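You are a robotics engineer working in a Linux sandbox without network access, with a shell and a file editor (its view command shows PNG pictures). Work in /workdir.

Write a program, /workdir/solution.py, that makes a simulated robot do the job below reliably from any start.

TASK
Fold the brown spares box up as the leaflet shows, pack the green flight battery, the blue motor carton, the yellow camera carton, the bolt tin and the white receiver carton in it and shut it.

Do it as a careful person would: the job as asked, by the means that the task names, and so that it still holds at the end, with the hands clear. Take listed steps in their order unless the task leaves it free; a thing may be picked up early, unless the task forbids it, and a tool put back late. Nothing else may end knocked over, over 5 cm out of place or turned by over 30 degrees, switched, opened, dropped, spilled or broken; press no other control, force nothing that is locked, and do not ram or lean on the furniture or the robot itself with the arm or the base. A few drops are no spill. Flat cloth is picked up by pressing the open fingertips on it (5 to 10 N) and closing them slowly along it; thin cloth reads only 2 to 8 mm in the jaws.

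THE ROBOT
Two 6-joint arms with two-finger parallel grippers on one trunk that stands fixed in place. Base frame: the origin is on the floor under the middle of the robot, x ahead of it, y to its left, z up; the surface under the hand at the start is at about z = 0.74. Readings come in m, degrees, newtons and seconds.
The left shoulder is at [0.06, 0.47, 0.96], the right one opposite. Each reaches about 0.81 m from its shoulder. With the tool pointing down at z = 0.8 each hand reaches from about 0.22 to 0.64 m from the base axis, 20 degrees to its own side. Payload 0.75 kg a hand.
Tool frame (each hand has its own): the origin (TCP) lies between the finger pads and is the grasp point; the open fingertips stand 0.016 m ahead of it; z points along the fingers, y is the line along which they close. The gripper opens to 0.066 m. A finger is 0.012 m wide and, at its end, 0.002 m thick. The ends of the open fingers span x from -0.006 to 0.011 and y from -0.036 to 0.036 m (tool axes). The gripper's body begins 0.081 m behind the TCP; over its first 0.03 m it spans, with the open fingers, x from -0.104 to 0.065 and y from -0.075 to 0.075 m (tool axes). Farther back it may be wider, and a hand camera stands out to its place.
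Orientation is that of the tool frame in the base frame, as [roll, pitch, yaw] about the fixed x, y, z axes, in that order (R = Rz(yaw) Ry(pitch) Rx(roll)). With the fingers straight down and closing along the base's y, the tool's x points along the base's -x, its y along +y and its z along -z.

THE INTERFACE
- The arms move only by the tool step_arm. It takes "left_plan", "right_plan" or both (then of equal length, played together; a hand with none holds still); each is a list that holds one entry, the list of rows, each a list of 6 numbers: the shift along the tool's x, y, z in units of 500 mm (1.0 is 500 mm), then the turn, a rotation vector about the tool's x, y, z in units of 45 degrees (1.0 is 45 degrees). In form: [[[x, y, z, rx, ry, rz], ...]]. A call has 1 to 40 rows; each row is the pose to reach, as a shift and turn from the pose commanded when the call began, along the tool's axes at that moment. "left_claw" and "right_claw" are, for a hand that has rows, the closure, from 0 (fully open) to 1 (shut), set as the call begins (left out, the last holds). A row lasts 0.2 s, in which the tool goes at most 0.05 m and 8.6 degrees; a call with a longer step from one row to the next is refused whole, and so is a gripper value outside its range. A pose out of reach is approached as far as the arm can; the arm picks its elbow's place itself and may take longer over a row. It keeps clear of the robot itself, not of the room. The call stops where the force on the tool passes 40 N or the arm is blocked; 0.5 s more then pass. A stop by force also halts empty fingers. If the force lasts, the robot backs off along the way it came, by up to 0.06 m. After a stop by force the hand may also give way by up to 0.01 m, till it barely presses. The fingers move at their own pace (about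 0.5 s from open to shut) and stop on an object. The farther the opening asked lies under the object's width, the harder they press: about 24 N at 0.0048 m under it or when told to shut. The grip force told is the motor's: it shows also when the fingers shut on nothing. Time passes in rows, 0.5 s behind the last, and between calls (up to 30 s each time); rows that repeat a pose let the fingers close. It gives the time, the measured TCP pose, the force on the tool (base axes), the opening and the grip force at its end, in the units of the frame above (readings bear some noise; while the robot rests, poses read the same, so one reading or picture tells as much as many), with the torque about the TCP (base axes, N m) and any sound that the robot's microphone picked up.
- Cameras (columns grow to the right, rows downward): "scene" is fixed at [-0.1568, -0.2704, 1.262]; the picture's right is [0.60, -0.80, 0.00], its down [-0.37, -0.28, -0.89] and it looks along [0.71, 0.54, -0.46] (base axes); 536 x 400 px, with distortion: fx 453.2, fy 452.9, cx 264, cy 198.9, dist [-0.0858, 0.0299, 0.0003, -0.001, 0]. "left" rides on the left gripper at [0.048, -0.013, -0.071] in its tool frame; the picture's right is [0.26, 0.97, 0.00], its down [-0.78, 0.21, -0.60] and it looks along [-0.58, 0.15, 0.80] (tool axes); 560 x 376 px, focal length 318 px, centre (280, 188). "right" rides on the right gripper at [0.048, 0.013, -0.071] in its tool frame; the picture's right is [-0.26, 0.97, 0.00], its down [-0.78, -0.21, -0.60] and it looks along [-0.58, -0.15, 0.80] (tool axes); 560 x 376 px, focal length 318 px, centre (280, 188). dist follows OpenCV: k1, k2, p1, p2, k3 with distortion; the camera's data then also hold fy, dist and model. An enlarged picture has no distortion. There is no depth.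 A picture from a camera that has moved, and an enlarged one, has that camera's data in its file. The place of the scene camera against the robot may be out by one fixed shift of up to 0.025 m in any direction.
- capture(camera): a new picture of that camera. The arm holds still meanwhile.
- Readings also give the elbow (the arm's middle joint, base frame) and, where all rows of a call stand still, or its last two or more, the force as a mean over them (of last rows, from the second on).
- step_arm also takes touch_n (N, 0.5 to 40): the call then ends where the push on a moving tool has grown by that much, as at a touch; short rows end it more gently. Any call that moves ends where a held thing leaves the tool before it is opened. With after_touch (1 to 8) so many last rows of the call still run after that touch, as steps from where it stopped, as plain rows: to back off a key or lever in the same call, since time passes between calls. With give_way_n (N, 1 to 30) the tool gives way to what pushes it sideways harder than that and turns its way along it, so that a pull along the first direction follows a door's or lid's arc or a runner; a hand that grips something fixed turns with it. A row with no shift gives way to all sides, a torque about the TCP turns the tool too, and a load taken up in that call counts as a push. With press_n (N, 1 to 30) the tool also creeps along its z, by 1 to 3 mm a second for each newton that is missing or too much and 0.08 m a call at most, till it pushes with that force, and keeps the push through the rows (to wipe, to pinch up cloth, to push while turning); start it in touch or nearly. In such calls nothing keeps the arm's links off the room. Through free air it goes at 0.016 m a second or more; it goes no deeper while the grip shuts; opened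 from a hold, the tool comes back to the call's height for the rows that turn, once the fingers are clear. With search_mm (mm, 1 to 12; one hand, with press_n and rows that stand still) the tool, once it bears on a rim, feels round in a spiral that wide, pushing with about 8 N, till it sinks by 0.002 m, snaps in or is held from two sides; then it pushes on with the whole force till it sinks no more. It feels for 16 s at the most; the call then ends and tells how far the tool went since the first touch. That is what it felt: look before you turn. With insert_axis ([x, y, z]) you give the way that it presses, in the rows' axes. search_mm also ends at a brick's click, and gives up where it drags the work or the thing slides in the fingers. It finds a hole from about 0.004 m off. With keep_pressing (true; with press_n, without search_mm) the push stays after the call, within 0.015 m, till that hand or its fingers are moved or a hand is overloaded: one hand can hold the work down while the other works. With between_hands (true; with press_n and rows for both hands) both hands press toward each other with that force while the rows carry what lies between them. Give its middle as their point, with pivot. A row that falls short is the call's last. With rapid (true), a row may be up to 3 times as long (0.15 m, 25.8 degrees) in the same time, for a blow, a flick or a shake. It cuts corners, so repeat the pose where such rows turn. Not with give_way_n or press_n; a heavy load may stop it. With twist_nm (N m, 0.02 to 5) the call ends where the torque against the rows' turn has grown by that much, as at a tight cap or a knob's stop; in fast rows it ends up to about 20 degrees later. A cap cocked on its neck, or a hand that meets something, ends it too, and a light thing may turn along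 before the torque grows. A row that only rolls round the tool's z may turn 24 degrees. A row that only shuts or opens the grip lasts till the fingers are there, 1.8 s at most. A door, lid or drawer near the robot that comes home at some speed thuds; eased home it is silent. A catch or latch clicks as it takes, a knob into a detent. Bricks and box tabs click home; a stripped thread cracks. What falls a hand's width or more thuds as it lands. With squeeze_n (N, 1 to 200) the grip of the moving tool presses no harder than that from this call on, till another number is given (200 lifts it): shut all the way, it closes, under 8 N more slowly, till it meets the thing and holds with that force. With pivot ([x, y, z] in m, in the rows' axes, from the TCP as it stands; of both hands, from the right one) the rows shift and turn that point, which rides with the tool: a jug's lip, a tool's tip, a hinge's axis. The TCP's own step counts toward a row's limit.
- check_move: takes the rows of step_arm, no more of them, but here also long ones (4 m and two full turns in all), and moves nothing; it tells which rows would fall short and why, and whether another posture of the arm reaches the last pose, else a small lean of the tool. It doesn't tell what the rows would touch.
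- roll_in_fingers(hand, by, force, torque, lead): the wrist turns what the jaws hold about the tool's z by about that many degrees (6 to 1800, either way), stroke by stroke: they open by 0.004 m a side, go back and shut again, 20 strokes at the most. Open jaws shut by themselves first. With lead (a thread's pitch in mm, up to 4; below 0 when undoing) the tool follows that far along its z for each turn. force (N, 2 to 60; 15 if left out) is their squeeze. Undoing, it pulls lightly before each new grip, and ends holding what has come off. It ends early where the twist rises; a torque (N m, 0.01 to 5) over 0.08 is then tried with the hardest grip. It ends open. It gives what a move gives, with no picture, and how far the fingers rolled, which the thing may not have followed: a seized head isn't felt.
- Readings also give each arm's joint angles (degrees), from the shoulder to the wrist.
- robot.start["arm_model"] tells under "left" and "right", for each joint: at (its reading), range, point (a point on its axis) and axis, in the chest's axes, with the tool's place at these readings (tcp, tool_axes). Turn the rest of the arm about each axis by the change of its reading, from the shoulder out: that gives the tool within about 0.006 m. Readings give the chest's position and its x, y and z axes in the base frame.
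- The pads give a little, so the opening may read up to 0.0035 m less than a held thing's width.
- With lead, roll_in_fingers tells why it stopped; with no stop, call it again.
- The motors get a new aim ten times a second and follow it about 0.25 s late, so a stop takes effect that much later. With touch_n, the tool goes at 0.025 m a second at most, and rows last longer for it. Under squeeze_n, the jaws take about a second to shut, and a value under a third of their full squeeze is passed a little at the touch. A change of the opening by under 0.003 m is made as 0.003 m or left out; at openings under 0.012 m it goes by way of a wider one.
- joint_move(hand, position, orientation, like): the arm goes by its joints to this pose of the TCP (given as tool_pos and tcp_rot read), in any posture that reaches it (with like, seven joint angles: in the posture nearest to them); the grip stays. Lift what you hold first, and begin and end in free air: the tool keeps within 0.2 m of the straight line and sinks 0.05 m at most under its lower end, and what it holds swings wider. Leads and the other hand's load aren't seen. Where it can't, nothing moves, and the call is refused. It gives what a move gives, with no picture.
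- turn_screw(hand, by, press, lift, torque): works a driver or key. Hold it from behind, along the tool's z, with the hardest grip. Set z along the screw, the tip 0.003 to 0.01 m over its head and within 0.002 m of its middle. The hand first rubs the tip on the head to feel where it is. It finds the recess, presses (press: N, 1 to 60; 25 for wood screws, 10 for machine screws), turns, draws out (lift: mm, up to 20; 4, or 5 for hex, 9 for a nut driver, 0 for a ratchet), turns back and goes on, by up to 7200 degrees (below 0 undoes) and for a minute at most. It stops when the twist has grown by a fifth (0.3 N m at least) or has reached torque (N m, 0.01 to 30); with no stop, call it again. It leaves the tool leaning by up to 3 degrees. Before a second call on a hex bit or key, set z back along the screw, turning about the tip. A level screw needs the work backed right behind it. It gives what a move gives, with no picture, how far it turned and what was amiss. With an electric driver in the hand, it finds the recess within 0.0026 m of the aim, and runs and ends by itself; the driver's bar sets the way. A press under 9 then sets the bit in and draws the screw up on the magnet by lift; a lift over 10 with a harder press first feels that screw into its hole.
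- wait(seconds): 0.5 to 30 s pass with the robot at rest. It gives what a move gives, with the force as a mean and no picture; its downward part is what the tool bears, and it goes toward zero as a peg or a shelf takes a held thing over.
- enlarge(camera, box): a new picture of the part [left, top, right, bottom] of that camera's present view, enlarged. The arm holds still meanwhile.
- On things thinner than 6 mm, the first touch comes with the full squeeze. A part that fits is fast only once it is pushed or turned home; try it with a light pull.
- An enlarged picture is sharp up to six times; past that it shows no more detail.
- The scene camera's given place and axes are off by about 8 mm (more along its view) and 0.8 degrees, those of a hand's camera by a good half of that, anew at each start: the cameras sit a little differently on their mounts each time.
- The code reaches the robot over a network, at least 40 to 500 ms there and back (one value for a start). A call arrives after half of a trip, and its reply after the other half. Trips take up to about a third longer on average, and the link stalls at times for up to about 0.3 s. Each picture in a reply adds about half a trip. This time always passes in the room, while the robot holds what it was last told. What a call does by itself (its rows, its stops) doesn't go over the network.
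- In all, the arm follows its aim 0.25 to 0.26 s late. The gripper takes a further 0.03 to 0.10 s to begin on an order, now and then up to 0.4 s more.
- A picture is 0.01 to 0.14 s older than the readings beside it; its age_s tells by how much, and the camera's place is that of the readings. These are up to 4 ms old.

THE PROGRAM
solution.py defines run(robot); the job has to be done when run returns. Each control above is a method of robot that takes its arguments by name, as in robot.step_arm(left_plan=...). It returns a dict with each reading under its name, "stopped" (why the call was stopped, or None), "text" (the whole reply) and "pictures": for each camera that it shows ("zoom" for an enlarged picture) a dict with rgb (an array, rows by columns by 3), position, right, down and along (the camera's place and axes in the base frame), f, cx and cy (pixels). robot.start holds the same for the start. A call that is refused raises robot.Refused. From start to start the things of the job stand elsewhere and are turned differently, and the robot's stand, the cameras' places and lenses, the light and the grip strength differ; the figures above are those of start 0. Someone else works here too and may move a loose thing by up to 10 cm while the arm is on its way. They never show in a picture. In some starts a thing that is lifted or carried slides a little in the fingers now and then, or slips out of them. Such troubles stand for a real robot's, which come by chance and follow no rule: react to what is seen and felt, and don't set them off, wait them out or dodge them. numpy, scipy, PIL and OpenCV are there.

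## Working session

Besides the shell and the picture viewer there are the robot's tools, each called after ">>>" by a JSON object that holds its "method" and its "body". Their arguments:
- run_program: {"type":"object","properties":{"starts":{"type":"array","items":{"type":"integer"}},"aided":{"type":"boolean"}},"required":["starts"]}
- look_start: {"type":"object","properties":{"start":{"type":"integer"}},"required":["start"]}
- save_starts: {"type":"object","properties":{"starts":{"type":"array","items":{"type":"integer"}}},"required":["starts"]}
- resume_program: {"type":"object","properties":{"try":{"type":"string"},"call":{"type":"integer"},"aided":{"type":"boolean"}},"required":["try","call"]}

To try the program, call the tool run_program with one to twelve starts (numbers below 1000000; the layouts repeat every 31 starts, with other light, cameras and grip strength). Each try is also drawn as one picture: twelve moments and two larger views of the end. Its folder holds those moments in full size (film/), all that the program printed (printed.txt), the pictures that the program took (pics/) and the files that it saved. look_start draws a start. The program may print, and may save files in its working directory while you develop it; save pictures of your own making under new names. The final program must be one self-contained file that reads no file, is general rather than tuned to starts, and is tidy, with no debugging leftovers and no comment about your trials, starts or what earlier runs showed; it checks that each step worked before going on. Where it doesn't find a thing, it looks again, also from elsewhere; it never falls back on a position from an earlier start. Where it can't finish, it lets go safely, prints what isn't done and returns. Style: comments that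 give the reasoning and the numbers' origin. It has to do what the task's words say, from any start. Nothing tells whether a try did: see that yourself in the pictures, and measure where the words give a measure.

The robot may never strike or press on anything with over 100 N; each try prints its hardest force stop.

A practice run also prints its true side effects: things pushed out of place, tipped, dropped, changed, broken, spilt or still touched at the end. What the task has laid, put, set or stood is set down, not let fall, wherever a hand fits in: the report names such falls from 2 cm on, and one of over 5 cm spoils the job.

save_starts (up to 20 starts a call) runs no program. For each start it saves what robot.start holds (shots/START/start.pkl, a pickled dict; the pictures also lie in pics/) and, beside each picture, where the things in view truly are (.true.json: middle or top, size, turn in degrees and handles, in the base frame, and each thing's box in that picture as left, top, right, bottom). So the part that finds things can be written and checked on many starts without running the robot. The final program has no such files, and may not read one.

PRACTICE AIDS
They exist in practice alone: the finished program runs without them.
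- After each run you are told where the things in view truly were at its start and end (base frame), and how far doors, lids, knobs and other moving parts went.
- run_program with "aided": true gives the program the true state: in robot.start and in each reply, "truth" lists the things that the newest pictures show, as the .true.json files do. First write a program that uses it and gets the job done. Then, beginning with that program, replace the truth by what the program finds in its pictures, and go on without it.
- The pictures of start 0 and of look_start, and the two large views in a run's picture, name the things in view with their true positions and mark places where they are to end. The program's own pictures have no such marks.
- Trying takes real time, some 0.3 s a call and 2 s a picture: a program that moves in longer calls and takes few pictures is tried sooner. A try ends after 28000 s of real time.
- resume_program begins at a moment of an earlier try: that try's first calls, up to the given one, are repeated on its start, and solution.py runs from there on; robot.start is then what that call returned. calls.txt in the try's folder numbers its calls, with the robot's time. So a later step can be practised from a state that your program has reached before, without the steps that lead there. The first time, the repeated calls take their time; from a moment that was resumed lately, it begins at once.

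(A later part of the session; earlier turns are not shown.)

```bash
cd /workdir && cat src/fold.py
```

```text
from track import *
# ---------------------------------------------------------------- folding

class Stance:
    """A hand that works across a crease: the jaws close at right angles to it.

    Places are in mm from the crease: x outward, z up. 'roll' tips the hand's top inward, about
    the crease. Free choices, made for the arm's sake: which finger is the outer one ('flip'),
    the place along the crease, and a lean about the line along which the jaws close."""

    INNER, MIDDLE, OUTER = -1, 0, 1

    def __init__(self, arm, frame, flip, lean, along=0):
        self.arm, self.frame, self.flip, self.lean, self.along = arm, frame, flip, lean, along

    def tip(self, which, width):
        """The lowest point of that fingertip; its edge is 10 mm wide."""
        return finger(which * self.flip, width * MM) + X * 5 * MM * np.clip(-self.lean / 5, -1, 1)

    def at(self, which, x, z, roll, width):
        R = self.frame[:3, :3] @ spin(1, -np.radians(roll))
        R = tool(np.zeros(3), np.zeros(3), -R[:, 2], self.flip * R[:, 0])[:3, :3] @ spin(1, np.radians(self.lean))
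        return pose(R, apply(self.frame, np.array([x, self.along, z]) * MM) - R @ self.tip(which, width))

    def where(self, which):
        """x and z of a fingertip, as the readings have it."""
        return apply(inv(self.frame) @ self.arm.now, self.tip(which, self.arm.width / MM))[::2] / MM

    def ease(self, keys):
        return ease(self.arm, [self.at(*key) for key in keys]) - abs(self.lean) / 5


def ease(arm, poses):
    """The least margin of the joints over the poses; more than 20 degrees is of no use."""
    q, least = None, 20.0
    for T in poses:
        q = arm.solve(T, q)
        if q is None:
            return -180.0
        least = min(least, arm.margin(q))
    return least


def best_stance(arms, frame, keys, places=(0,), leans=(0, 10, -10, 20, -20, 30, -30, 40, -40)):
    options = [Stance(arm, frame, flip, lean, along) for arm in arms for flip in (1, -1)
               for lean in leans for along in places]
    scores = [s.ease(keys) - abs(s.along) / 20 for s in options]
    return options[int(np.argmax(scores))], max(scores)


def polar(r, angle, out=0.0):
    """The point r mm up a panel that stands at this angle, 'out' mm off its outer side."""
    a = np.radians(angle)
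    return r * np.cos(a) + out * np.sin(a), r * np.sin(a) - out * np.cos(a)


PRESS = 17  # N on the fingertip that holds the blank down


def bear(rig, st, which, x, z, roll, width, force=PRESS):
    """Set one fingertip down at x, z and press with it. Returns where the readings have it."""
    arm, tip = st.arm, st.tip(which, width)
    arm.press, arm.drag = 0, np.zeros(3)
    path = rig.trace(arm, [st.at(which, x, z + 4, roll, width), st.at(which, x, z, roll, width)], 0.005, tip)
    rig.play({arm: path}, loaded=True, rest=0)
    arm.press, arm.press_at = force, tip
    rig.play({arm: [arm.aim]}, loaded=True, rest=0)
    return st.where(which)


class Rocker:
    """A hand whose inner fingertip pins the blank beside a crease while the hand rolls about that
    tip and the jaws move. Both jaws move alike, so the hand has to go along with them."""

    def __init__(self, rig, st, back, wide, height):
        self.rig, self.st, self.arm, self.roll = rig, st, st.arm, 0.0
        flat = height < 3
        if st.arm.lost:
            rig.jump(st.arm, st.arm.solve(st.at(st.INNER, -back, height + 55, 0, wide), st.arm.q))
        rig.move(st.arm, st.at(st.INNER, -back, height + 18, 0, wide), st.at(st.INNER, -back, height + 8, 0, wide),
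                 step=0.015, width=wide * MM, squeeze_n=200)
        x, z = -back - 0.7 * (st.where(st.INNER)[0] + back), 0.0
        if flat:  # feel the card and the table, so that the outer tip just grazes the table
            z = bear(rig, st, st.INNER, x, 0, 0, wide, 8)[1]
            table = bear(rig, st, st.OUTER, x + wide, z - 3, -5, wide, 8)[1]
            self.roll = np.degrees((table + 0.1 - z) / wide)
        self.x, self.z = bear(rig, st, st.INNER, x, z, self.roll, wide)
        note(rig, st, f"down {self.roll:.1f}")

    @property
    def width(self):
        return self.arm.width / MM

    def to(self, roll, width, shut=0.0, squeeze=7, pace=3.5, press=PRESS):
        """Roll while the jaws go to 'width'; they are told to shut by 'shut' mm more. Under 8 N
        they close 2.8 mm in a row, and they open faster than the arm can follow."""
        st, arm = self.st, self.arm
        for _ in range(2):
            n = int(max(abs(roll - self.roll) / pace, (self.width - width) / 2.8)) + 1
            path = [arm.aim]
            for k in range(1, n + 1):
                w = width if width > self.width else self.width + (width - self.width) * k / n
                path.append(arm.solve(st.at(st.INNER, self.x, self.z, self.roll + (roll - self.roll) * k / n, w), path[-1]))
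                if path[-1] is None:
                    raise Trouble(f"the {arm.side} hand cannot roll there")
            arm.press, arm.press_at = press, st.tip(st.INNER, width)
            # While the jaws squeeze, a pull inward moves their load from the pinning finger to the outer one.
            arm.drag = -st.frame[:3, 0] * (0.33 if shut else 0)
            try:
                self.rig.play({arm: path[1:]}, {arm: (width - shut) * MM}, loaded=True, rest=0, squeeze_n=squeeze)
                self.roll = roll
                break
            except Slipped:  # the panel's edge has begun to slide on the finger, as it has to
                x, z = st.where(st.OUTER) - st.where(st.INNER)
                self.roll = np.degrees(np.arctan2(z, x))
        note(self.rig, st, f"{roll:.0f}/{width:.0f}")

    def leave(self, steep):
        """Open in steps: a rolled hand that opens at once rams its lower fingertip into the table.
        The blank stays pinned until the panel has sprung back. A steep panel needs the hand rolled
        back to get free; a low one would be dragged down by that."""
        for _ in range(5):
            width = min(self.width + min(9 / max(np.sin(np.radians(self.roll)), 0.1), 22), 66)
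            self.to(min(self.roll, 74 - width) if steep else self.roll, width, squeeze=200, pace=8, press=10)
            if width > 62:
                break
        self.arm.press = 0
        self.rig.move(self.arm, self.arm.goal @ pose(p=-Z * 0.025), step=0.015, rest=0)
        note(self.rig, self.st, "left")


def sprung(angle):
    """Where a crease comes to rest after it was bent this far."""
    return 0.6 * (angle - 13)


def carried(length, back, up, roll):
    """The opening at this roll if the panel's edge sticks to the outer finger 'up' mm above the tip."""
    a = np.radians(roll)
    along, across = back * np.cos(a), back * np.sin(a) + up
    return along + np.sqrt(max(length ** 2 - across ** 2, 0))


def peel(rig, st, length):
    """Raise a flat panel: the outer fingertip grips its 3 mm cut edge and carries it round."""
    back = min(8, 59.5 - length)
    hand = Rocker(rig, st, back, min(back + length + 7, 66), 0)
    level = hand.roll
    hand.to(level, back + length, 8, 11)
    hand.to(level + 4, hand.width, 8, 11, pace=1)
    hand.to(20, hand.width - 1, 7, 11)
    hand.to(42, hand.width - 3.5, 5, 9)
    hand.leave(False)


def bend(rig, st, length, angle, most):
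    """Take a panel that stands off the table on to 'most' degrees. A low one is first carried by
    its edge, since it slides on the finger only when 50 degrees steeper than the hand's roll.
    Then the outer tip pushes it round the crease."""
    edge, height = polar(length, angle, 1.5)
    back = min(61.5 - edge, length + 4)
    hand = Rocker(rig, st, back, 66, height)
    r = 0.62 * back
    ways = [np.add(polar(r, a, 1.5), (back, -3)) for a in np.linspace(90, most, 2 + int((most - 90) / 30))]
    ways = [(np.degrees(np.arctan2(v, u)), np.hypot(u, v)) for u, v in ways]
    if angle < 55:
        hand.to(0, back + edge, 5)
        for roll in (22, 44):
            hand.to(roll, max(carried(length, back, height - 3, roll), hand.width - 10), 3)
        steeper = np.degrees(np.arcsin(min((0.7 * back + height - 3) / length, 1)))
        if steeper < 42:
            ways, most = [], 44 + steeper
        else:
            ways = [(44, back * np.sin(np.radians(most - 5)) / np.sin(np.radians(most - 49)))]
    for roll, width in ways:
        while hand.width > width + 2:
            before = hand.width
            share = min(1, 12 / (before - width))
            hand.to(hand.roll + (roll - hand.roll) * share, before + (width - before) * share)
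            if hand.width > before - 0.4 * share * (before - width):
                break
    hand.leave(most > 120)


def pin(rig, arm, point):
    """Hold the blank down at this point with both open fingertips."""
    out = unit((point - arm.chain.shoulder) * [1, 1, 0])
    options = [[tool(TIP + X * 5 * MM, point + Z * z, rot(np.cross(out, Z), lean) @ -Z, np.cross(Z, out)) for z in (0.08, 0.01, 0)]
               for lean in (10, 20, 30, 40, 50)]
    above, near, down = max(options, key=lambda poses: ease(arm, poses) - 10 * np.linalg.norm(poses[0][:2, 2]))
    rig.swing(arm, arm.solve(above), width=OPEN)
    rig.move(arm, near, step=0.02)
    rig.move(arm, down, step=0.005, rest=0)
    arm.press, arm.press_at, arm.drag = 14, TIP, np.zeros(3)
    rig.play({arm: [arm.aim]}, loaded=True)


def unpin(rig, arm):
    arm.press = 0
    rig.move(arm, shifted(arm.goal, Z * 0.01), shifted(arm.goal, Z * 0.08), step=0.015, loaded=True)


def holding(box, name, point, toward, flip, lean):
    """The tool pose that pinches this point of a panel (mm on the flat blank), with the fingers
    pointing 'toward' along the panel and leaning in its plane."""
    along = spin(2, np.radians(lean)) @ np.r_[toward, 0.0]
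    return box.frame(name) @ tool(TIP, np.r_[np.array(point) * MM, CARD / 2], along, flip * Z)


def fold_ear(rig, arm, box, name, most=160):
    """A push on an ear only slides the light blank, so the jaws take the ear and turn it."""
    side = PANELS[name].parent
    sx, sy = np.sign(PANELS[name].crease[:2, 3])
    start = box.angle[name]

    def poses(flip, lean):
        def at(ear, wall, height=130):
            return holding(box.bent({name: ear, side: wall}), name, (sx * height, sy * 128), (-sx, 0), flip, lean)
        turn = [at(a, 86) for a in np.linspace(start, most, 12)]
        back = [at(a, 86) for a in np.linspace(most, sprung(most), 6)]
        return [at(start, 84, 175), at(start, 84)], turn + back, [at(sprung(most), 86, 175)]

    score, flip, lean = max((ease(arm, sum(poses(f, a), [])) - abs(a) / 3, f, a) for f in (1, -1) for a in (0, 10, -10, 20, -20))
    if score < -5:
        raise Trouble(f"the {name} is out of reach")
    down, turn, up = poses(flip, lean)
    rig.swing(arm, arm.solve(down[0]), width=30 * MM)
    rig.move(arm, down[1], step=0.015, rest=0)
    rig.grip(arm, 0, squeeze_n=10)
    note(rig, arm, f"held {score:.0f} {flip} {lean}")
    rig.move(arm, *turn[:12], step=0.016)
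    note(rig, arm, "most")
    rig.move(arm, *turn[12:], step=0.016)
    note(rig, arm, "back")
    rig.grip(arm, 24 * MM, rows=1, squeeze_n=200)
    rig.move(arm, *up, step=0.02, rest=0)


def raise_front(rig, arm, box):
    """Take the standing inner wall and carry the front wall up by it."""
    top, inner = box.angle["wall top"], box.angle["inner wall"]

    def poses(flip, lean, most):
        def at(front, reach=184):
            angles = {"front wall": front, "inner wall": min(inner, 155 - top - front)}
            return shifted(holding(box.bent(angles), "inner wall", (0, -reach), (0, 1), flip, lean), -Z * 2 * MM * (front > start))
        start = box.angle["front wall"]
        return ([at(start, 235), at(start)], [at(a) for a in np.linspace(start, most, 8)],
                [at(a) for a in np.linspace(most, sprung(most), 4)], [at(sprung(most), 225)])

    score, *way = max((ease(arm, sum(poses(f, a, m), [])) - abs(a) / 5 + m / 2, f, a, m)
                      for f in (1, -1) for a in (0, 10, -10, 20, -20, 30, -30) for m in (85, 95))
    down, up, back, away = poses(*way)
    rig.swing(arm, arm.solve(down[0]), width=30 * MM)
    rig.move(arm, down[1], step=0.015, rest=0)
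    rig.grip(arm, 0, squeeze_n=24)
    note(rig, arm, f"held {score:.0f} {way}")
    rig.move(arm, *up, step=0.012)
    note(rig, arm, "most")
    rig.move(arm, *back, step=0.015)
    note(rig, arm, "back")
    rig.grip(arm, 24 * MM, rows=1, squeeze_n=200)
    rig.move(arm, *away, step=0.02, rest=0)


def roll_over(rig, arm, box):
    st, _ = best_stance([arm], box.crease("front wall"), [(1, 70, 36, -38, 48), (1, 2, 36, -38, 48), (1, 2, 22, 0, 10)], leans=(0, 10, -10))
    rig.swing(arm, arm.solve(st.at(st.OUTER, 85, 80, -38, 48)), width=48 * MM)
    rig.move(arm, st.at(st.OUTER, 70, 36, -38, 48), step=0.015, rest=0)
    for x in (30, -2):
        rig.move(arm, st.at(st.OUTER, x, 36, -38, 48), step=0.008, about=st.tip(1, 48))
        note(rig, arm, f"x {x}")
    for z, roll, w, sq in ((28, -33, 38, 7), (20, -24, 31, 7), (19, -10, 21, 7), (22, 0, 20, 7), (24, 3, 29, 200), (11, 5, 29, 200), (13, -3, 0, 24)):
        rig.move(arm, st.at(st.OUTER, -1 if sq == 7 else 0, z, roll, max(w, 9)), step=0.004, about=st.tip(1, w), width=w * MM, squeeze_n=sq, loaded=True)
        note(rig, arm, f"z {z}")
        if z < 15:
            snap(rig, 'z', box.place[:3, 3] + [0, .09, .03], 45)
    rig.grip(arm, 0, squeeze_n=24)
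    note(rig, arm, "squeezed")
    rig.grip(arm, 14 * MM, rows=2, squeeze_n=200)
    note(rig, arm, "open")
    snap(rig, 'sq', box.place[:3, 3] + [0, .09, .03], 45)
    rig.grip(arm, 30 * MM, rows=2, squeeze_n=200)
    note(rig, arm, "open")
    rig.move(arm, st.at(st.MIDDLE, -3, 90, 0, 24), step=0.015)


def take_front(rig, arm, box, goal=None):
    """Grip the double front wall from above; with a goal, slide the box there."""
    keys = [(0, -3.2, 75, 0, 30), (0, -3.2, 16, 0, 30)]
    frames = [box.crease("front wall")] + ([] if goal is None else [Box(goal).crease("front wall")])
    _, flip, lean = max((min(Stance(arm, f, flip, lean).ease(keys) for f in frames), flip, lean)
                        for flip in (1, -1) for lean in (0, 10, -10, 20, -20))
    st = Stance(arm, frames[0], flip, lean)
    rig.swing(arm, arm.solve(st.at(*keys[0])), width=30 * MM)
    rig.move(arm, st.at(*keys[1]), step=0.015, rest=0)
    rig.grip(arm, 0, rows=4, squeeze_n=200)
    if goal is not None:
        st.frame = frames[1]
        rig.move(arm, st.at(*keys[1]), step=0.01)
    return st


def let_go(rig, st):
    rig.grip(st.arm, 30 * MM, rows=1, squeeze_n=200)
    rig.move(st.arm, st.at(0, -3.2, 80, 0, 30), step=0.02, rest=0)


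def note(*a):
    pass


def raise_back(rig, arm, box):
    """Tip the box over its back hinge while the table holds the lid."""
    pivot, axis = box.crease("back wall")[:3, 3], box.place[:3, 0]

    def poses(flip, lean):
        st = Stance(arm, box.crease("front wall"), flip, lean)
        held = st.at(0, -3.2, 16, 0, 30)
        return [st.at(0, -3.2, 75, 0, 30)] + [shifted(hinge(pivot, axis, -a) @ held, Z * 3 * MM * min(a, 1)) for a in range(0, 91, 10)]

    score, *way = max((ease(arm, poses(f, a)) - abs(a) / 5, f, a) for f in (1, -1) for a in range(-40, 41, 10))
    above, *turn = poses(*way)
    rig.swing(arm, arm.solve(above), width=30 * MM)
    rig.move(arm, turn[0], step=0.015, rest=0)
    rig.grip(arm, 0, rows=4, squeeze_n=200)
    note(rig, arm, f"held {score:.0f} {way}")
    for part in (turn[1:4], turn[4:7], turn[7:]):
        rig.move(arm, *part, step=0.02)
        note(rig, arm, "up")
    snap(rig, 'up', box.place[:3, 3] + [0, -.1, .05], 130)
    rig.move(arm, *turn[-2::-1], step=0.02)
    note(rig, arm, "down")
    rig.grip(arm, 30 * MM, rows=1, squeeze_n=200)
    rig.move(arm, above, step=0.02, rest=0)
```

```bash
cd /workdir && cat src/pack.py src/shut.py exp/e37.py exp/e38.py exp/dev_old.py; ls exp
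```

```text
from fold import *
# ---------------------------------------------------------------- packing

def hand_points(width):
    """Points on the hand's skin (tool axes), about 7 mm apart on the fingers."""
    points = []
    for d in range(0, 85, 7):
        inner, outer = width / MM / 2 + 0.095 * d, width / MM / 2 + min(1.3 + 0.43 * d, 30)
        xs = np.linspace(max(-1.4 - 0.35 * d, -28), 8.6 + 0.2 * d, 2 + d // 14)
        points += [(x, k * y, 16 - d) for x in xs for y in (inner, outer) for k in (-1, 1)]
    for xs, half, z in (((-22, 0, 22), 77, -74), ((48, 65), 35, -62), ((-104, -80, -55), 25, -94)):  # rail, cameras
        points += [(x, y, z - dz) for x in xs for y in np.linspace(-half, half, 9) for dz in (0, 30)]
    return np.array(points) * MM


class Block:
    """Something box-shaped that stands on its 'place'."""

    def __init__(self, place, size):
        self.place, self.size = place, np.array(size, float)

    def distance(self, points):
        d = np.abs(apply(inv(self.place), points) - self.size * Z / 2) - self.size / 2
        return np.linalg.norm(np.maximum(d, 0), axis=-1) + np.minimum(d.max(-1), 0)


def panel_blocks(box):
    blocks = []
    for name, panel in PANELS.items():
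        low, high = panel.outline.min(0), panel.outline.max(0)
        blocks.append(Block(box.frame(name) @ pose(p=np.r_[(low + high) / 2, 0]), np.r_[high - low, CARD]))
    return blocks


def room(T, width, blocks, table):
    """How far the hand keeps from the blocks, and all but its tips from the table."""
    points = apply(T, hand_points(width))
    return min([b.distance(points).min() for b in blocks] + [points[24:, 2].min() - table])


# Length, width and height (mm) as the pictures show them, and the place in the box: two rows that
# leave room for the open fingers, the wings and the flap.
GOODS = {
    "green flight battery": ((75, 34, 29), (-32, -37)),
    "blue motor carton": ((44, 44, 27), (46, -33)),
    "yellow camera carton": ((50, 36, 26), (-54, 40)),
    "bolt tin": ((45, 45, 20), (6, 36)),
    "white receiver carton": ((42, 30, 20), (59, 38)),
}


class Grip:
    """Jaws on a thing: 'turn' 0 closes across its width, and 'lean' tips the hand about the jaws' line."""

    def __init__(self, size, turn, lean):
        R = spin(2, np.radians(turn))
        self.width = size[0] if turn % 180 == 90 else size[1]
        self.pose = tool(TIP, Z * max(size[2] - 17 * MM, 7 * MM), R @ spin(1, np.radians(lean)) @ -Z, R @ Y)
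        self.lean, self.turn = lean, turn


def grips(size, is_round=False):
    turns = range(0, 360, 30) if is_round else range(0, 360, 90 if size[0] < 53 * MM else 180)
    return [Grip(size, turn, lean) for turn in turns for lean in (0, 10, -10, 20, -20, 30, -30, 40, -40)]


def grip_ease(arm, grip, place, blocks, table, spare):
    T = place @ grip.pose
    score = min(ease(arm, [T, shifted(T, Z * 0.05)]), 10)
    if score > -5:
        score += min(room(T, grip.width + spare, blocks, table) / MM, 6) * 3
    return score - abs(grip.lean) / 5


def travel(rig, arm, T, blocks, width=None, clear=0.035):
    """A free move to T, straight in the joints but for the shoulder, which lifts the hand over the blocks."""
    q0, q1 = arm.aim, arm.solve(T)
    if q1 is None:
        raise Trouble(f"the {arm.side} hand does not reach {T[:3, 3].round(3)}")
    t = np.linspace(0, 1, 25)[:, None]
    bump = np.minimum(1, 6 * np.minimum(t, 1 - t))
    for lift in np.radians(range(0, 45, 4)):
        path = q0 + t * (q1 - q0) - bump * lift * np.eye(6)[1]
        rooms = np.array([room(arm.true(q), OPEN, blocks, 0) for q in path])
        if np.all(rooms > np.minimum(clear, np.minimum(rooms[0] + 0.1 * t[:, 0], rooms[-1] + 0.1 * (1 - t[:, 0])) - 0.004)):
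            break
    rows = []
    for a, b in zip(path[[0, 4, 20]], path[[4, 20, 24]]):
        n = int(max(np.divide(gap(arm.true(a), arm.true(b)), (0.032, 7)))) + 1
        rows += [a + (b - a) * (k + 1) / n for k in range(n)]
    rig.play({arm: rows}, None if width is None else {arm: width})


def pick(rig, arm, grip, place, blocks):
    T = place @ grip.pose
    over = shifted(T, Z * 0.05)
    travel(rig, arm, over, blocks, width=min(grip.width + 22 * MM, OPEN))
    rig.move(arm, shifted(T, Z * 0.03), T, step=0.02)
    rig.grip(arm, 0, rows=4, squeeze_n=14)
    rig.move(arm, over, step=0.02, rest=0)


def put(rig, arm, grip, place, blocks, rise):
    T = place @ grip.pose
    over = shifted(T, Z * rise)
    travel(rig, arm, over, blocks, clear=0.055)
    rig.move(arm, shifted(T, Z * 0.008), step=0.02)
    rig.move(arm, shifted(T, -Z * 0.001), step=0.005)
    rig.grip(arm, grip.width + 12 * MM, rows=2, squeeze_n=200)
    rig.move(arm, over, step=0.025, rest=0)
from pack import *
# ---------------------------------------------------------------- shutting

def on_lid(box, st, wall, lid, along, flap=0.0):
    """The point of the outer face that lies 'along' mm beyond the flap's crease, as the stance counts."""
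    frame = box.bent({"back wall": wall, "lid": lid, "lid flap": flap}).frame("lid flap" if along > 0 else "lid")
    return apply(inv(st.frame) @ frame, np.array([0, 315.5 + along, 0]) * MM)[::2] / MM


def sweep_keys(box, st):
    wall, lid = box.angle["back wall"], box.angle["lid"]
    keys = []
    for a in np.linspace(wall, 90 - lid, 6):
        roll = 12 * (90 - lid - a) / (90 - lid - wall)
        x, z = on_lid(box, st, a, lid, 0)
        keys.append((st.INNER, x + 22 * np.sin(np.radians(roll)), z - 22 * np.cos(np.radians(roll)), roll, 66))
    keys += [(st.INNER, *on_lid(box, st, 90, a, -19), roll, 66) for a, roll in ((10, 0), (20, 5), (30, 10), (40, 15), (50, 20), (57, 22))]
    keys += [(st.INNER, *on_lid(box, st, 90, 59, -40), 8, 66)]
    first = keys[0]
    return [(st.INNER, first[1] - 30, first[2] + 90, 12, 66), (st.INNER, first[1] - 22, first[2], 12, 66)] + keys


def tuck_keys(box, st):
    keys = []
    for wall, lid, flap, a, b in ((89, 61, 68, 40, 36), (88, 64, 80, 40, 35), (87, 67, 92, 39, 34), (86, 70, 104, 38, 33), (85, 74, 112, 38, 32),
                                  (85, 78, 110, 38, 31), (85, 81, 107, 38, 30), (85, 84, 104, 38, 29)):
        rear, front = on_lid(box, st, wall, lid, -a), on_lid(box, st, wall, lid, b, flap)
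        dx, dz = front - rear
        keys.append((st.INNER, *rear, np.degrees(np.arctan2(dz, dx)), min(np.hypot(dx, dz), 66)))
    return keys
from dev import *
def run(robot):
    rig,x=restore(robot,'/workdir/runs/064_start6/ck_p.pkl'); CUR['corr']=x['corr']; rig.scene=x['scene']; L,R=rig.arms
    rig.call('capture',camera='scene'); box=box_true(rig); fr=box.crease('front wall'); st=Stance(L,fr,1,0)
    keys=sweep_keys(box,st); tuck=tuck_keys(box,st)
    st,e=best_stance([L],fr,keys+tuck,leans=(0,10,-10)); say(e,st.flip,st.lean)
    P=box.place[:3,3]+[0,0,.06]
    rig.swing(L,L.solve(st.at(*keys[0])),width=OPEN); rig.move(L,st.at(*keys[1]),step=.02); rig.call('capture',camera='scene')
    for i,k in enumerate(keys[2:]):
        rig.move(L,st.at(*k),step=.012,rest=0)
        if i in (0,5,11,12): note(rig,L,f'{i}')
    checkpoint('sw',rig,**x)
    for i,k in enumerate(tuck):
        rig.move(L,st.at(*k),step=.004,rest=0,width=k[4]*MM,squeeze_n=7,about=st.tip(-1,k[4])); note(rig,L,f't{i} {np.array(k[1:])}')
        if i in (4,7): snap(rig,'t',P,70)
    k=(-1,*k[1:3],3,66); rig.move(L,st.at(*k),step=.004,rest=0,width=OPEN,squeeze_n=200); note(rig,L,'open')
    for a in (83,86,89,90.5):
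        rig.move(L,st.at(-1,*on_lid(box,st,90,a,-40),3,66),step=.004,rest=1); note(rig,L,f'p{a}')
    snap(rig,'p',P,70)
    rig.move(L,shifted(L.goal,Z*.02),shifted(L.goal,Z*.17),step=.02); report(rig,'closed',pic=True); snap(rig,'end',P,70)
    rig.call('wait',seconds=10); report(rig,'closed',pic=True)
from dev import *
def run(robot):
    rig,x=restore(robot,'/workdir/runs/063_start6/ck_k.pkl'); CUR['corr']=x['corr']; rig.scene=x['scene']; L,R=rig.arms
    rig.look(R); tz=(CUR['corr']@on_table(.4,0,0,.74))[2,3]
    for name,(size,spot) in GOODS.items():
      for _ in range(5):
        rig.call('capture',camera='scene')
        box=box_true(rig); it=item_true(name); others=[item_true(n) for n in GOODS if n!=name]+panel_blocks(box); rnd=name=='bolt tin'
        goal=box.place@on_table(spot[0]*MM,spot[1]*MM,np.pi/2*(name[0]=='w'),CARD)
        G=grips(it.size,rnd); c=[grip_ease(L,g,goal,others,tz,.012) for g in G]
        if rnd: opts=[(min(c[k],grip_ease(L,g,pose(spin(2,t),it.place[:3,3]),others,tz,.02)),k,t) for k,g in enumerate(G) if c[k]>max(c)-6 for t in np.radians(range(0,360,30))]
        else: opts=[(min(c[k],grip_ease(L,g,it.place,others,tz,.02)),k,None) for k,g in enumerate(G)]
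        s,k,t=max(opts,key=lambda o:o[0])
        if s>8:
            pick(rig,L,G[k],it.place if t is None else pose(spin(2,t),it.place[:3,3]),others)
            if L.width>.02:
                put(rig,L,G[k],shifted(goal,Z*.002),others,.09); rig.look(L); irep(rig,name); break
            rig.swing(L,PARK,width=OPEN); continue
        a=[grip_ease(R,g,it.place,others,tz,.02) for g in G]
        best=None
        for yaw in range(0,360,30):
            mid=on_table(.37,.02,np.radians(yaw),tz)
            i=max((min(a[k],grip_ease(R,g,mid,others,tz,.012))-30*(apply(mid@g.pose,-Z*.2)[0]<.3),k) for k,g in enumerate(G) if a[k]>max(a)-6)
            j=max((min(c[k],grip_ease(L,g,mid,others,tz,.02)),k) for k,g in enumerate(G) if c[k]>max(c)-6)
            s=min(i[0],j[0])+.1*(i[0]+j[0])
            if best is None or s>best[0]: best=(s,mid,G[i[1]],G[j[1]],yaw,i[0],j[0])
        s,mid,gr,gl,*info=best
        pick(rig,R,gr,shifted(it.place,Z*.004),others); put(rig,R,gr,shifted(mid,Z*.004),others,.05); rig.swing(R,PARK)
    checkpoint('p',rig,**x)
from survey import *
import pickle, sys, time
np.set_printoptions(precision=1,suppress=True,linewidth=200)
LOG=open('log.txt','w')
def say(*a): print(*a,file=LOG,flush=True)
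KNOWN={}
class Spy:
    def __init__(s,robot,n=0): s.r=robot; s.n=n; s.start=robot.start; s.Refused=robot.Refused; s.last=robot.start; s.t=0; s.truth=robot.start.get('truth')
    def __getattr__(s,name):
        def f(**k):
            s.n+=1; r=getattr(s.r,name)(**k); s.last=r; s.t=r.get('time',s.t); s.truth=r.get('truth',s.truth); s.fresh={t['name'] for t in s.truth or []}; KNOWN.update({t['name'].replace('brown spares box','').strip():t for t in s.truth or []})
            if r.get('stopped'): say('   STOP',s.n,r['stopped'][11:70])
            for l in r['text'].split('\n'):
                if any(w in l for w in ('sound','click','thud','heard','short','slid')): say('   TXT',s.n,l[:200])
            return r
        return f
def checkpoint(name,rig,**extra):
    spy=rig.robot; rig.robot=None
    pickle.dump(dict(n=spy.n,arms=[a.__dict__|{'chain':a.chain.__dict__} for a in rig.arms],extra=extra,known=KNOWN),open(f'ck_{name}.pkl','wb')); rig.robot=spy
    say('CHECKPOINT',name,spy.n)
def restore(robot,path):
    d=pickle.load(open(path,'rb')); rig=Rig.__new__(Rig); rig.robot=Spy(robot,d['n']); rig.text=''; rig.arms=[]; KNOWN.update(d.get('known',{}))
    for v in d['arms']:
        a=Arm.__new__(Arm); a.__dict__=dict(v); a.chain=Chain.__new__(Chain); a.chain.__dict__=v['chain']; rig.arms.append(a)
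    rig.left,rig.right=rig.arms
    return rig,d['extra']
def things(rig): return {t['name'].replace('brown spares box','').strip():t for t in rig.robot.truth or []}
def known(**k):
    for n,v in k.items(): KNOWN.setdefault(n.replace('_',' '),{'now':v})
def true_box(rig):
    b=things(rig)['']; return on_table(*b['centre'][:2],np.radians(b['yaw']),0.74)
def snap(rig,name,P,w=70):
    c=rig.scene; u=pixels(c,apply(inv(camera_pose(c)),P)); H,W=c['rgb'].shape[:2]
    x=int(np.clip(u[0]-w,0,W-2*w)); y=int(np.clip(u[1]-w*.75,0,H-1.5*w))
    z=rig.call('enlarge',camera='scene',box=[x,y,x+2*w,y+int(1.5*w)])['pictures']['zoom']
    cv2.imwrite(f's_{rig.robot.n:03d}_{name}.png',z['rgb'][:,:,::-1])
def report(rig,tag,B=None,pic=False):
    if pic: rig.call('capture',camera='scene')
    T=things(rig); s=' '.join(f"{''.join(w[0] for w in n.split()).upper()}={t['now']:.0f}" for n,t in sorted(T.items()) if 'now' in t and abs(t['now'])>1.5)
    b=T.get('',{}); c=b.get('centre',[0,0,0])
    say(f"[{rig.robot.n} {rig.robot.t:.0f}s] {tag}: {s} box {c[0]*1000:.0f},{c[1]*1000:.0f},{c[2]*1000-740:.0f} {b.get('yaw')}"+(f" t{b.get('tilt')}" if b.get('tilt') else ''))
CUR={}
def box_true(rig):
    """best fit of the box pose to all pivots in the truth (relative to the calibrated start)"""
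    T=things(rig); ang={k:v['now'] for k,v in KNOWN.items() if k in PANELS and 'now' in v}; b=KNOWN['']
    B=on_table(*b['centre'][:2],np.radians(b['yaw']),0.74); pts=[(np.zeros(3),np.array(b['centre']))]
    for k,v in T.items():
        if k in PANELS and 'pivot' in v and k in PIV:
            p=PANELS[k].parent
            if p=='floor' or all(a in ang and abs(ang[a])<3 for a in ([p] if p!='lid' else ['lid','back wall'])): pts.append((np.array(PIV[k])*MM,np.array(v['pivot'])))
    f=lambda x: np.r_[np.concatenate([(apply(on_table(*x,0.74),np.r_[p[:2],0])-q)[:2] for p,q in pts]),(x[2]-np.radians(b['yaw']))*.05]
    x=least_squares(f,[*b['centre'][:2],np.radians(b['yaw'])]).x
    return Box(CUR.get('corr',np.eye(4))@on_table(*x,0.74),ang)
PIV={'right side':(96.5,0),'left side':(-96.5,0),'back wall':(0,91.5),'front wall':(0,-91.5),'lid':(0,142.5),'lid flap':(0,315.5),'right lid wing':(92,229),'left lid wing':(-92,229),'wall top':(0,-142.6)}
def crease_true(rig,name):
    B=Box(box_true(rig).place)
    return B.crease(name)@pose(p=(-.003,0,0)) if name=='inner wall' else B.crease(name)
def ang(rig,name):
    T=things(rig); return round(sum(T.get(n,{}).get('now',np.nan) for n in ([name] if name!='inner wall' else [name,'wall top'])),1)
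def note(rig,st,tag):
    if isinstance(st,Arm):
        report(rig,f"   {tag} w={st.width*1000:.1f} err={(st.now-st.goal)[:3,3]*1000} tip={apply(inv(box_true(rig).place)@st.now,TIP)*1000}"); return
    name=CUR['name']; d=apply(inv(st.frame),crease_true(rig,name)[:3,3])*1000; a=st.arm
    CUR.setdefault('trail',[]).append(ang(rig,name))
    print(file=DET,flush=True,end=f"\n{rig.robot.n} {rig.robot.t:.0f}s {tag}: a={ang(rig,name)} in={st.where(-1)-[d[0],0]} out={st.where(1)-[d[0],0]} w={a.width*1000:.1f} g={rig.robot.last.get(a.side+'_grip_force')} F={(st.frame[:3,:3].T@a.force)[::2].round()} mv={d[0]:.0f} "+' '.join(f"{t['now']:.0f}" for n,t in sorted(things(rig).items()) if 'ear' in n))

DET=open('detail.txt','w')
def trail(rig,tag): report(rig,f"{tag} {CUR.pop('trail',[])}")
KEYS=[(-1,-10,0,0,66),(-1,-10,0,44,50),(-1,-10,70,0,66)]
def crease_it(rig,name,length,goal,most,leans=(0,5,-5,10,-10,15,-15,20,-20),arms=None):
    CUR['name']=name; rig.call('capture',camera='scene')
    st,e=best_stance(arms or [rig.left],crease_true(rig,name),KEYS,leans=leans); say('==',name,st.flip,st.lean,round(e)); L=st.arm
    rig.swing(L,L.solve(st.at(-1,-10,90,0,66)),width=OPEN); rig.look(L); fails=0
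    for i in range(CUR.get('ops',5)):
        st.frame=crease_true(rig,name); a=ang(rig,name)
        if a>goal: break
        try:
            if a<5: peel(rig,st,length)
            else: bend(rig,st,length,a,most if a>62 else min(most,136))
        except Stopped:
            note(rig,st,'stopped'); rig.grip(L,OPEN,rows=1,squeeze_n=200); rig.move(L,shifted(L.now,Z*.03))
        rig.look(L); trail(rig,name); fails+=ang(rig,name)<a+5
        if fails>1: raise SystemExit
    rig.move(L,st.at(-1,-10,90,0,66))
def item_true(name):
    t=KNOWN[name]; return Block(CUR['corr']@on_table(*t['centre'][:2],np.radians(t['yaw']),t['foot_top_z'][0]),np.array(GOODS[name][0])*MM)
def irep(rig,name):
    t=KNOWN[name]; p=apply(inv(CUR['corr']),[0,0,0]); b=box_true(rig).place; q=apply(inv(b),item_true(name).place[:3,3])*1000
    say(f"[{rig.robot.n} {rig.robot.t:.0f}s] {name}: {t['centre']} yaw {t['yaw']} tilt {t.get('tilt')} in box {q}")
blank_old.py
dev.py
dev_old.py
e1.py
e10.py
e11.py
e12.py
e13.py
e14.py
e15.py
e16.py
e17.py
e18.py
e19.py
e2.py
e20.py
e21.py
e22.py
e23.py
e24.py
e25.py
e26.py
e27.py
e28.py
e29.py
e3.py
e30.py
e31.py
e32.py
e33.py
e34.py
e35.py
e36.py
e37.py
e38.py
e39.py
e4.py
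e40.py
e5.py
e6.py
e7.py
e8.py
e9.py
kin_old.py
o1.py
o2.py
off.py
rectall.py
t1.py
```

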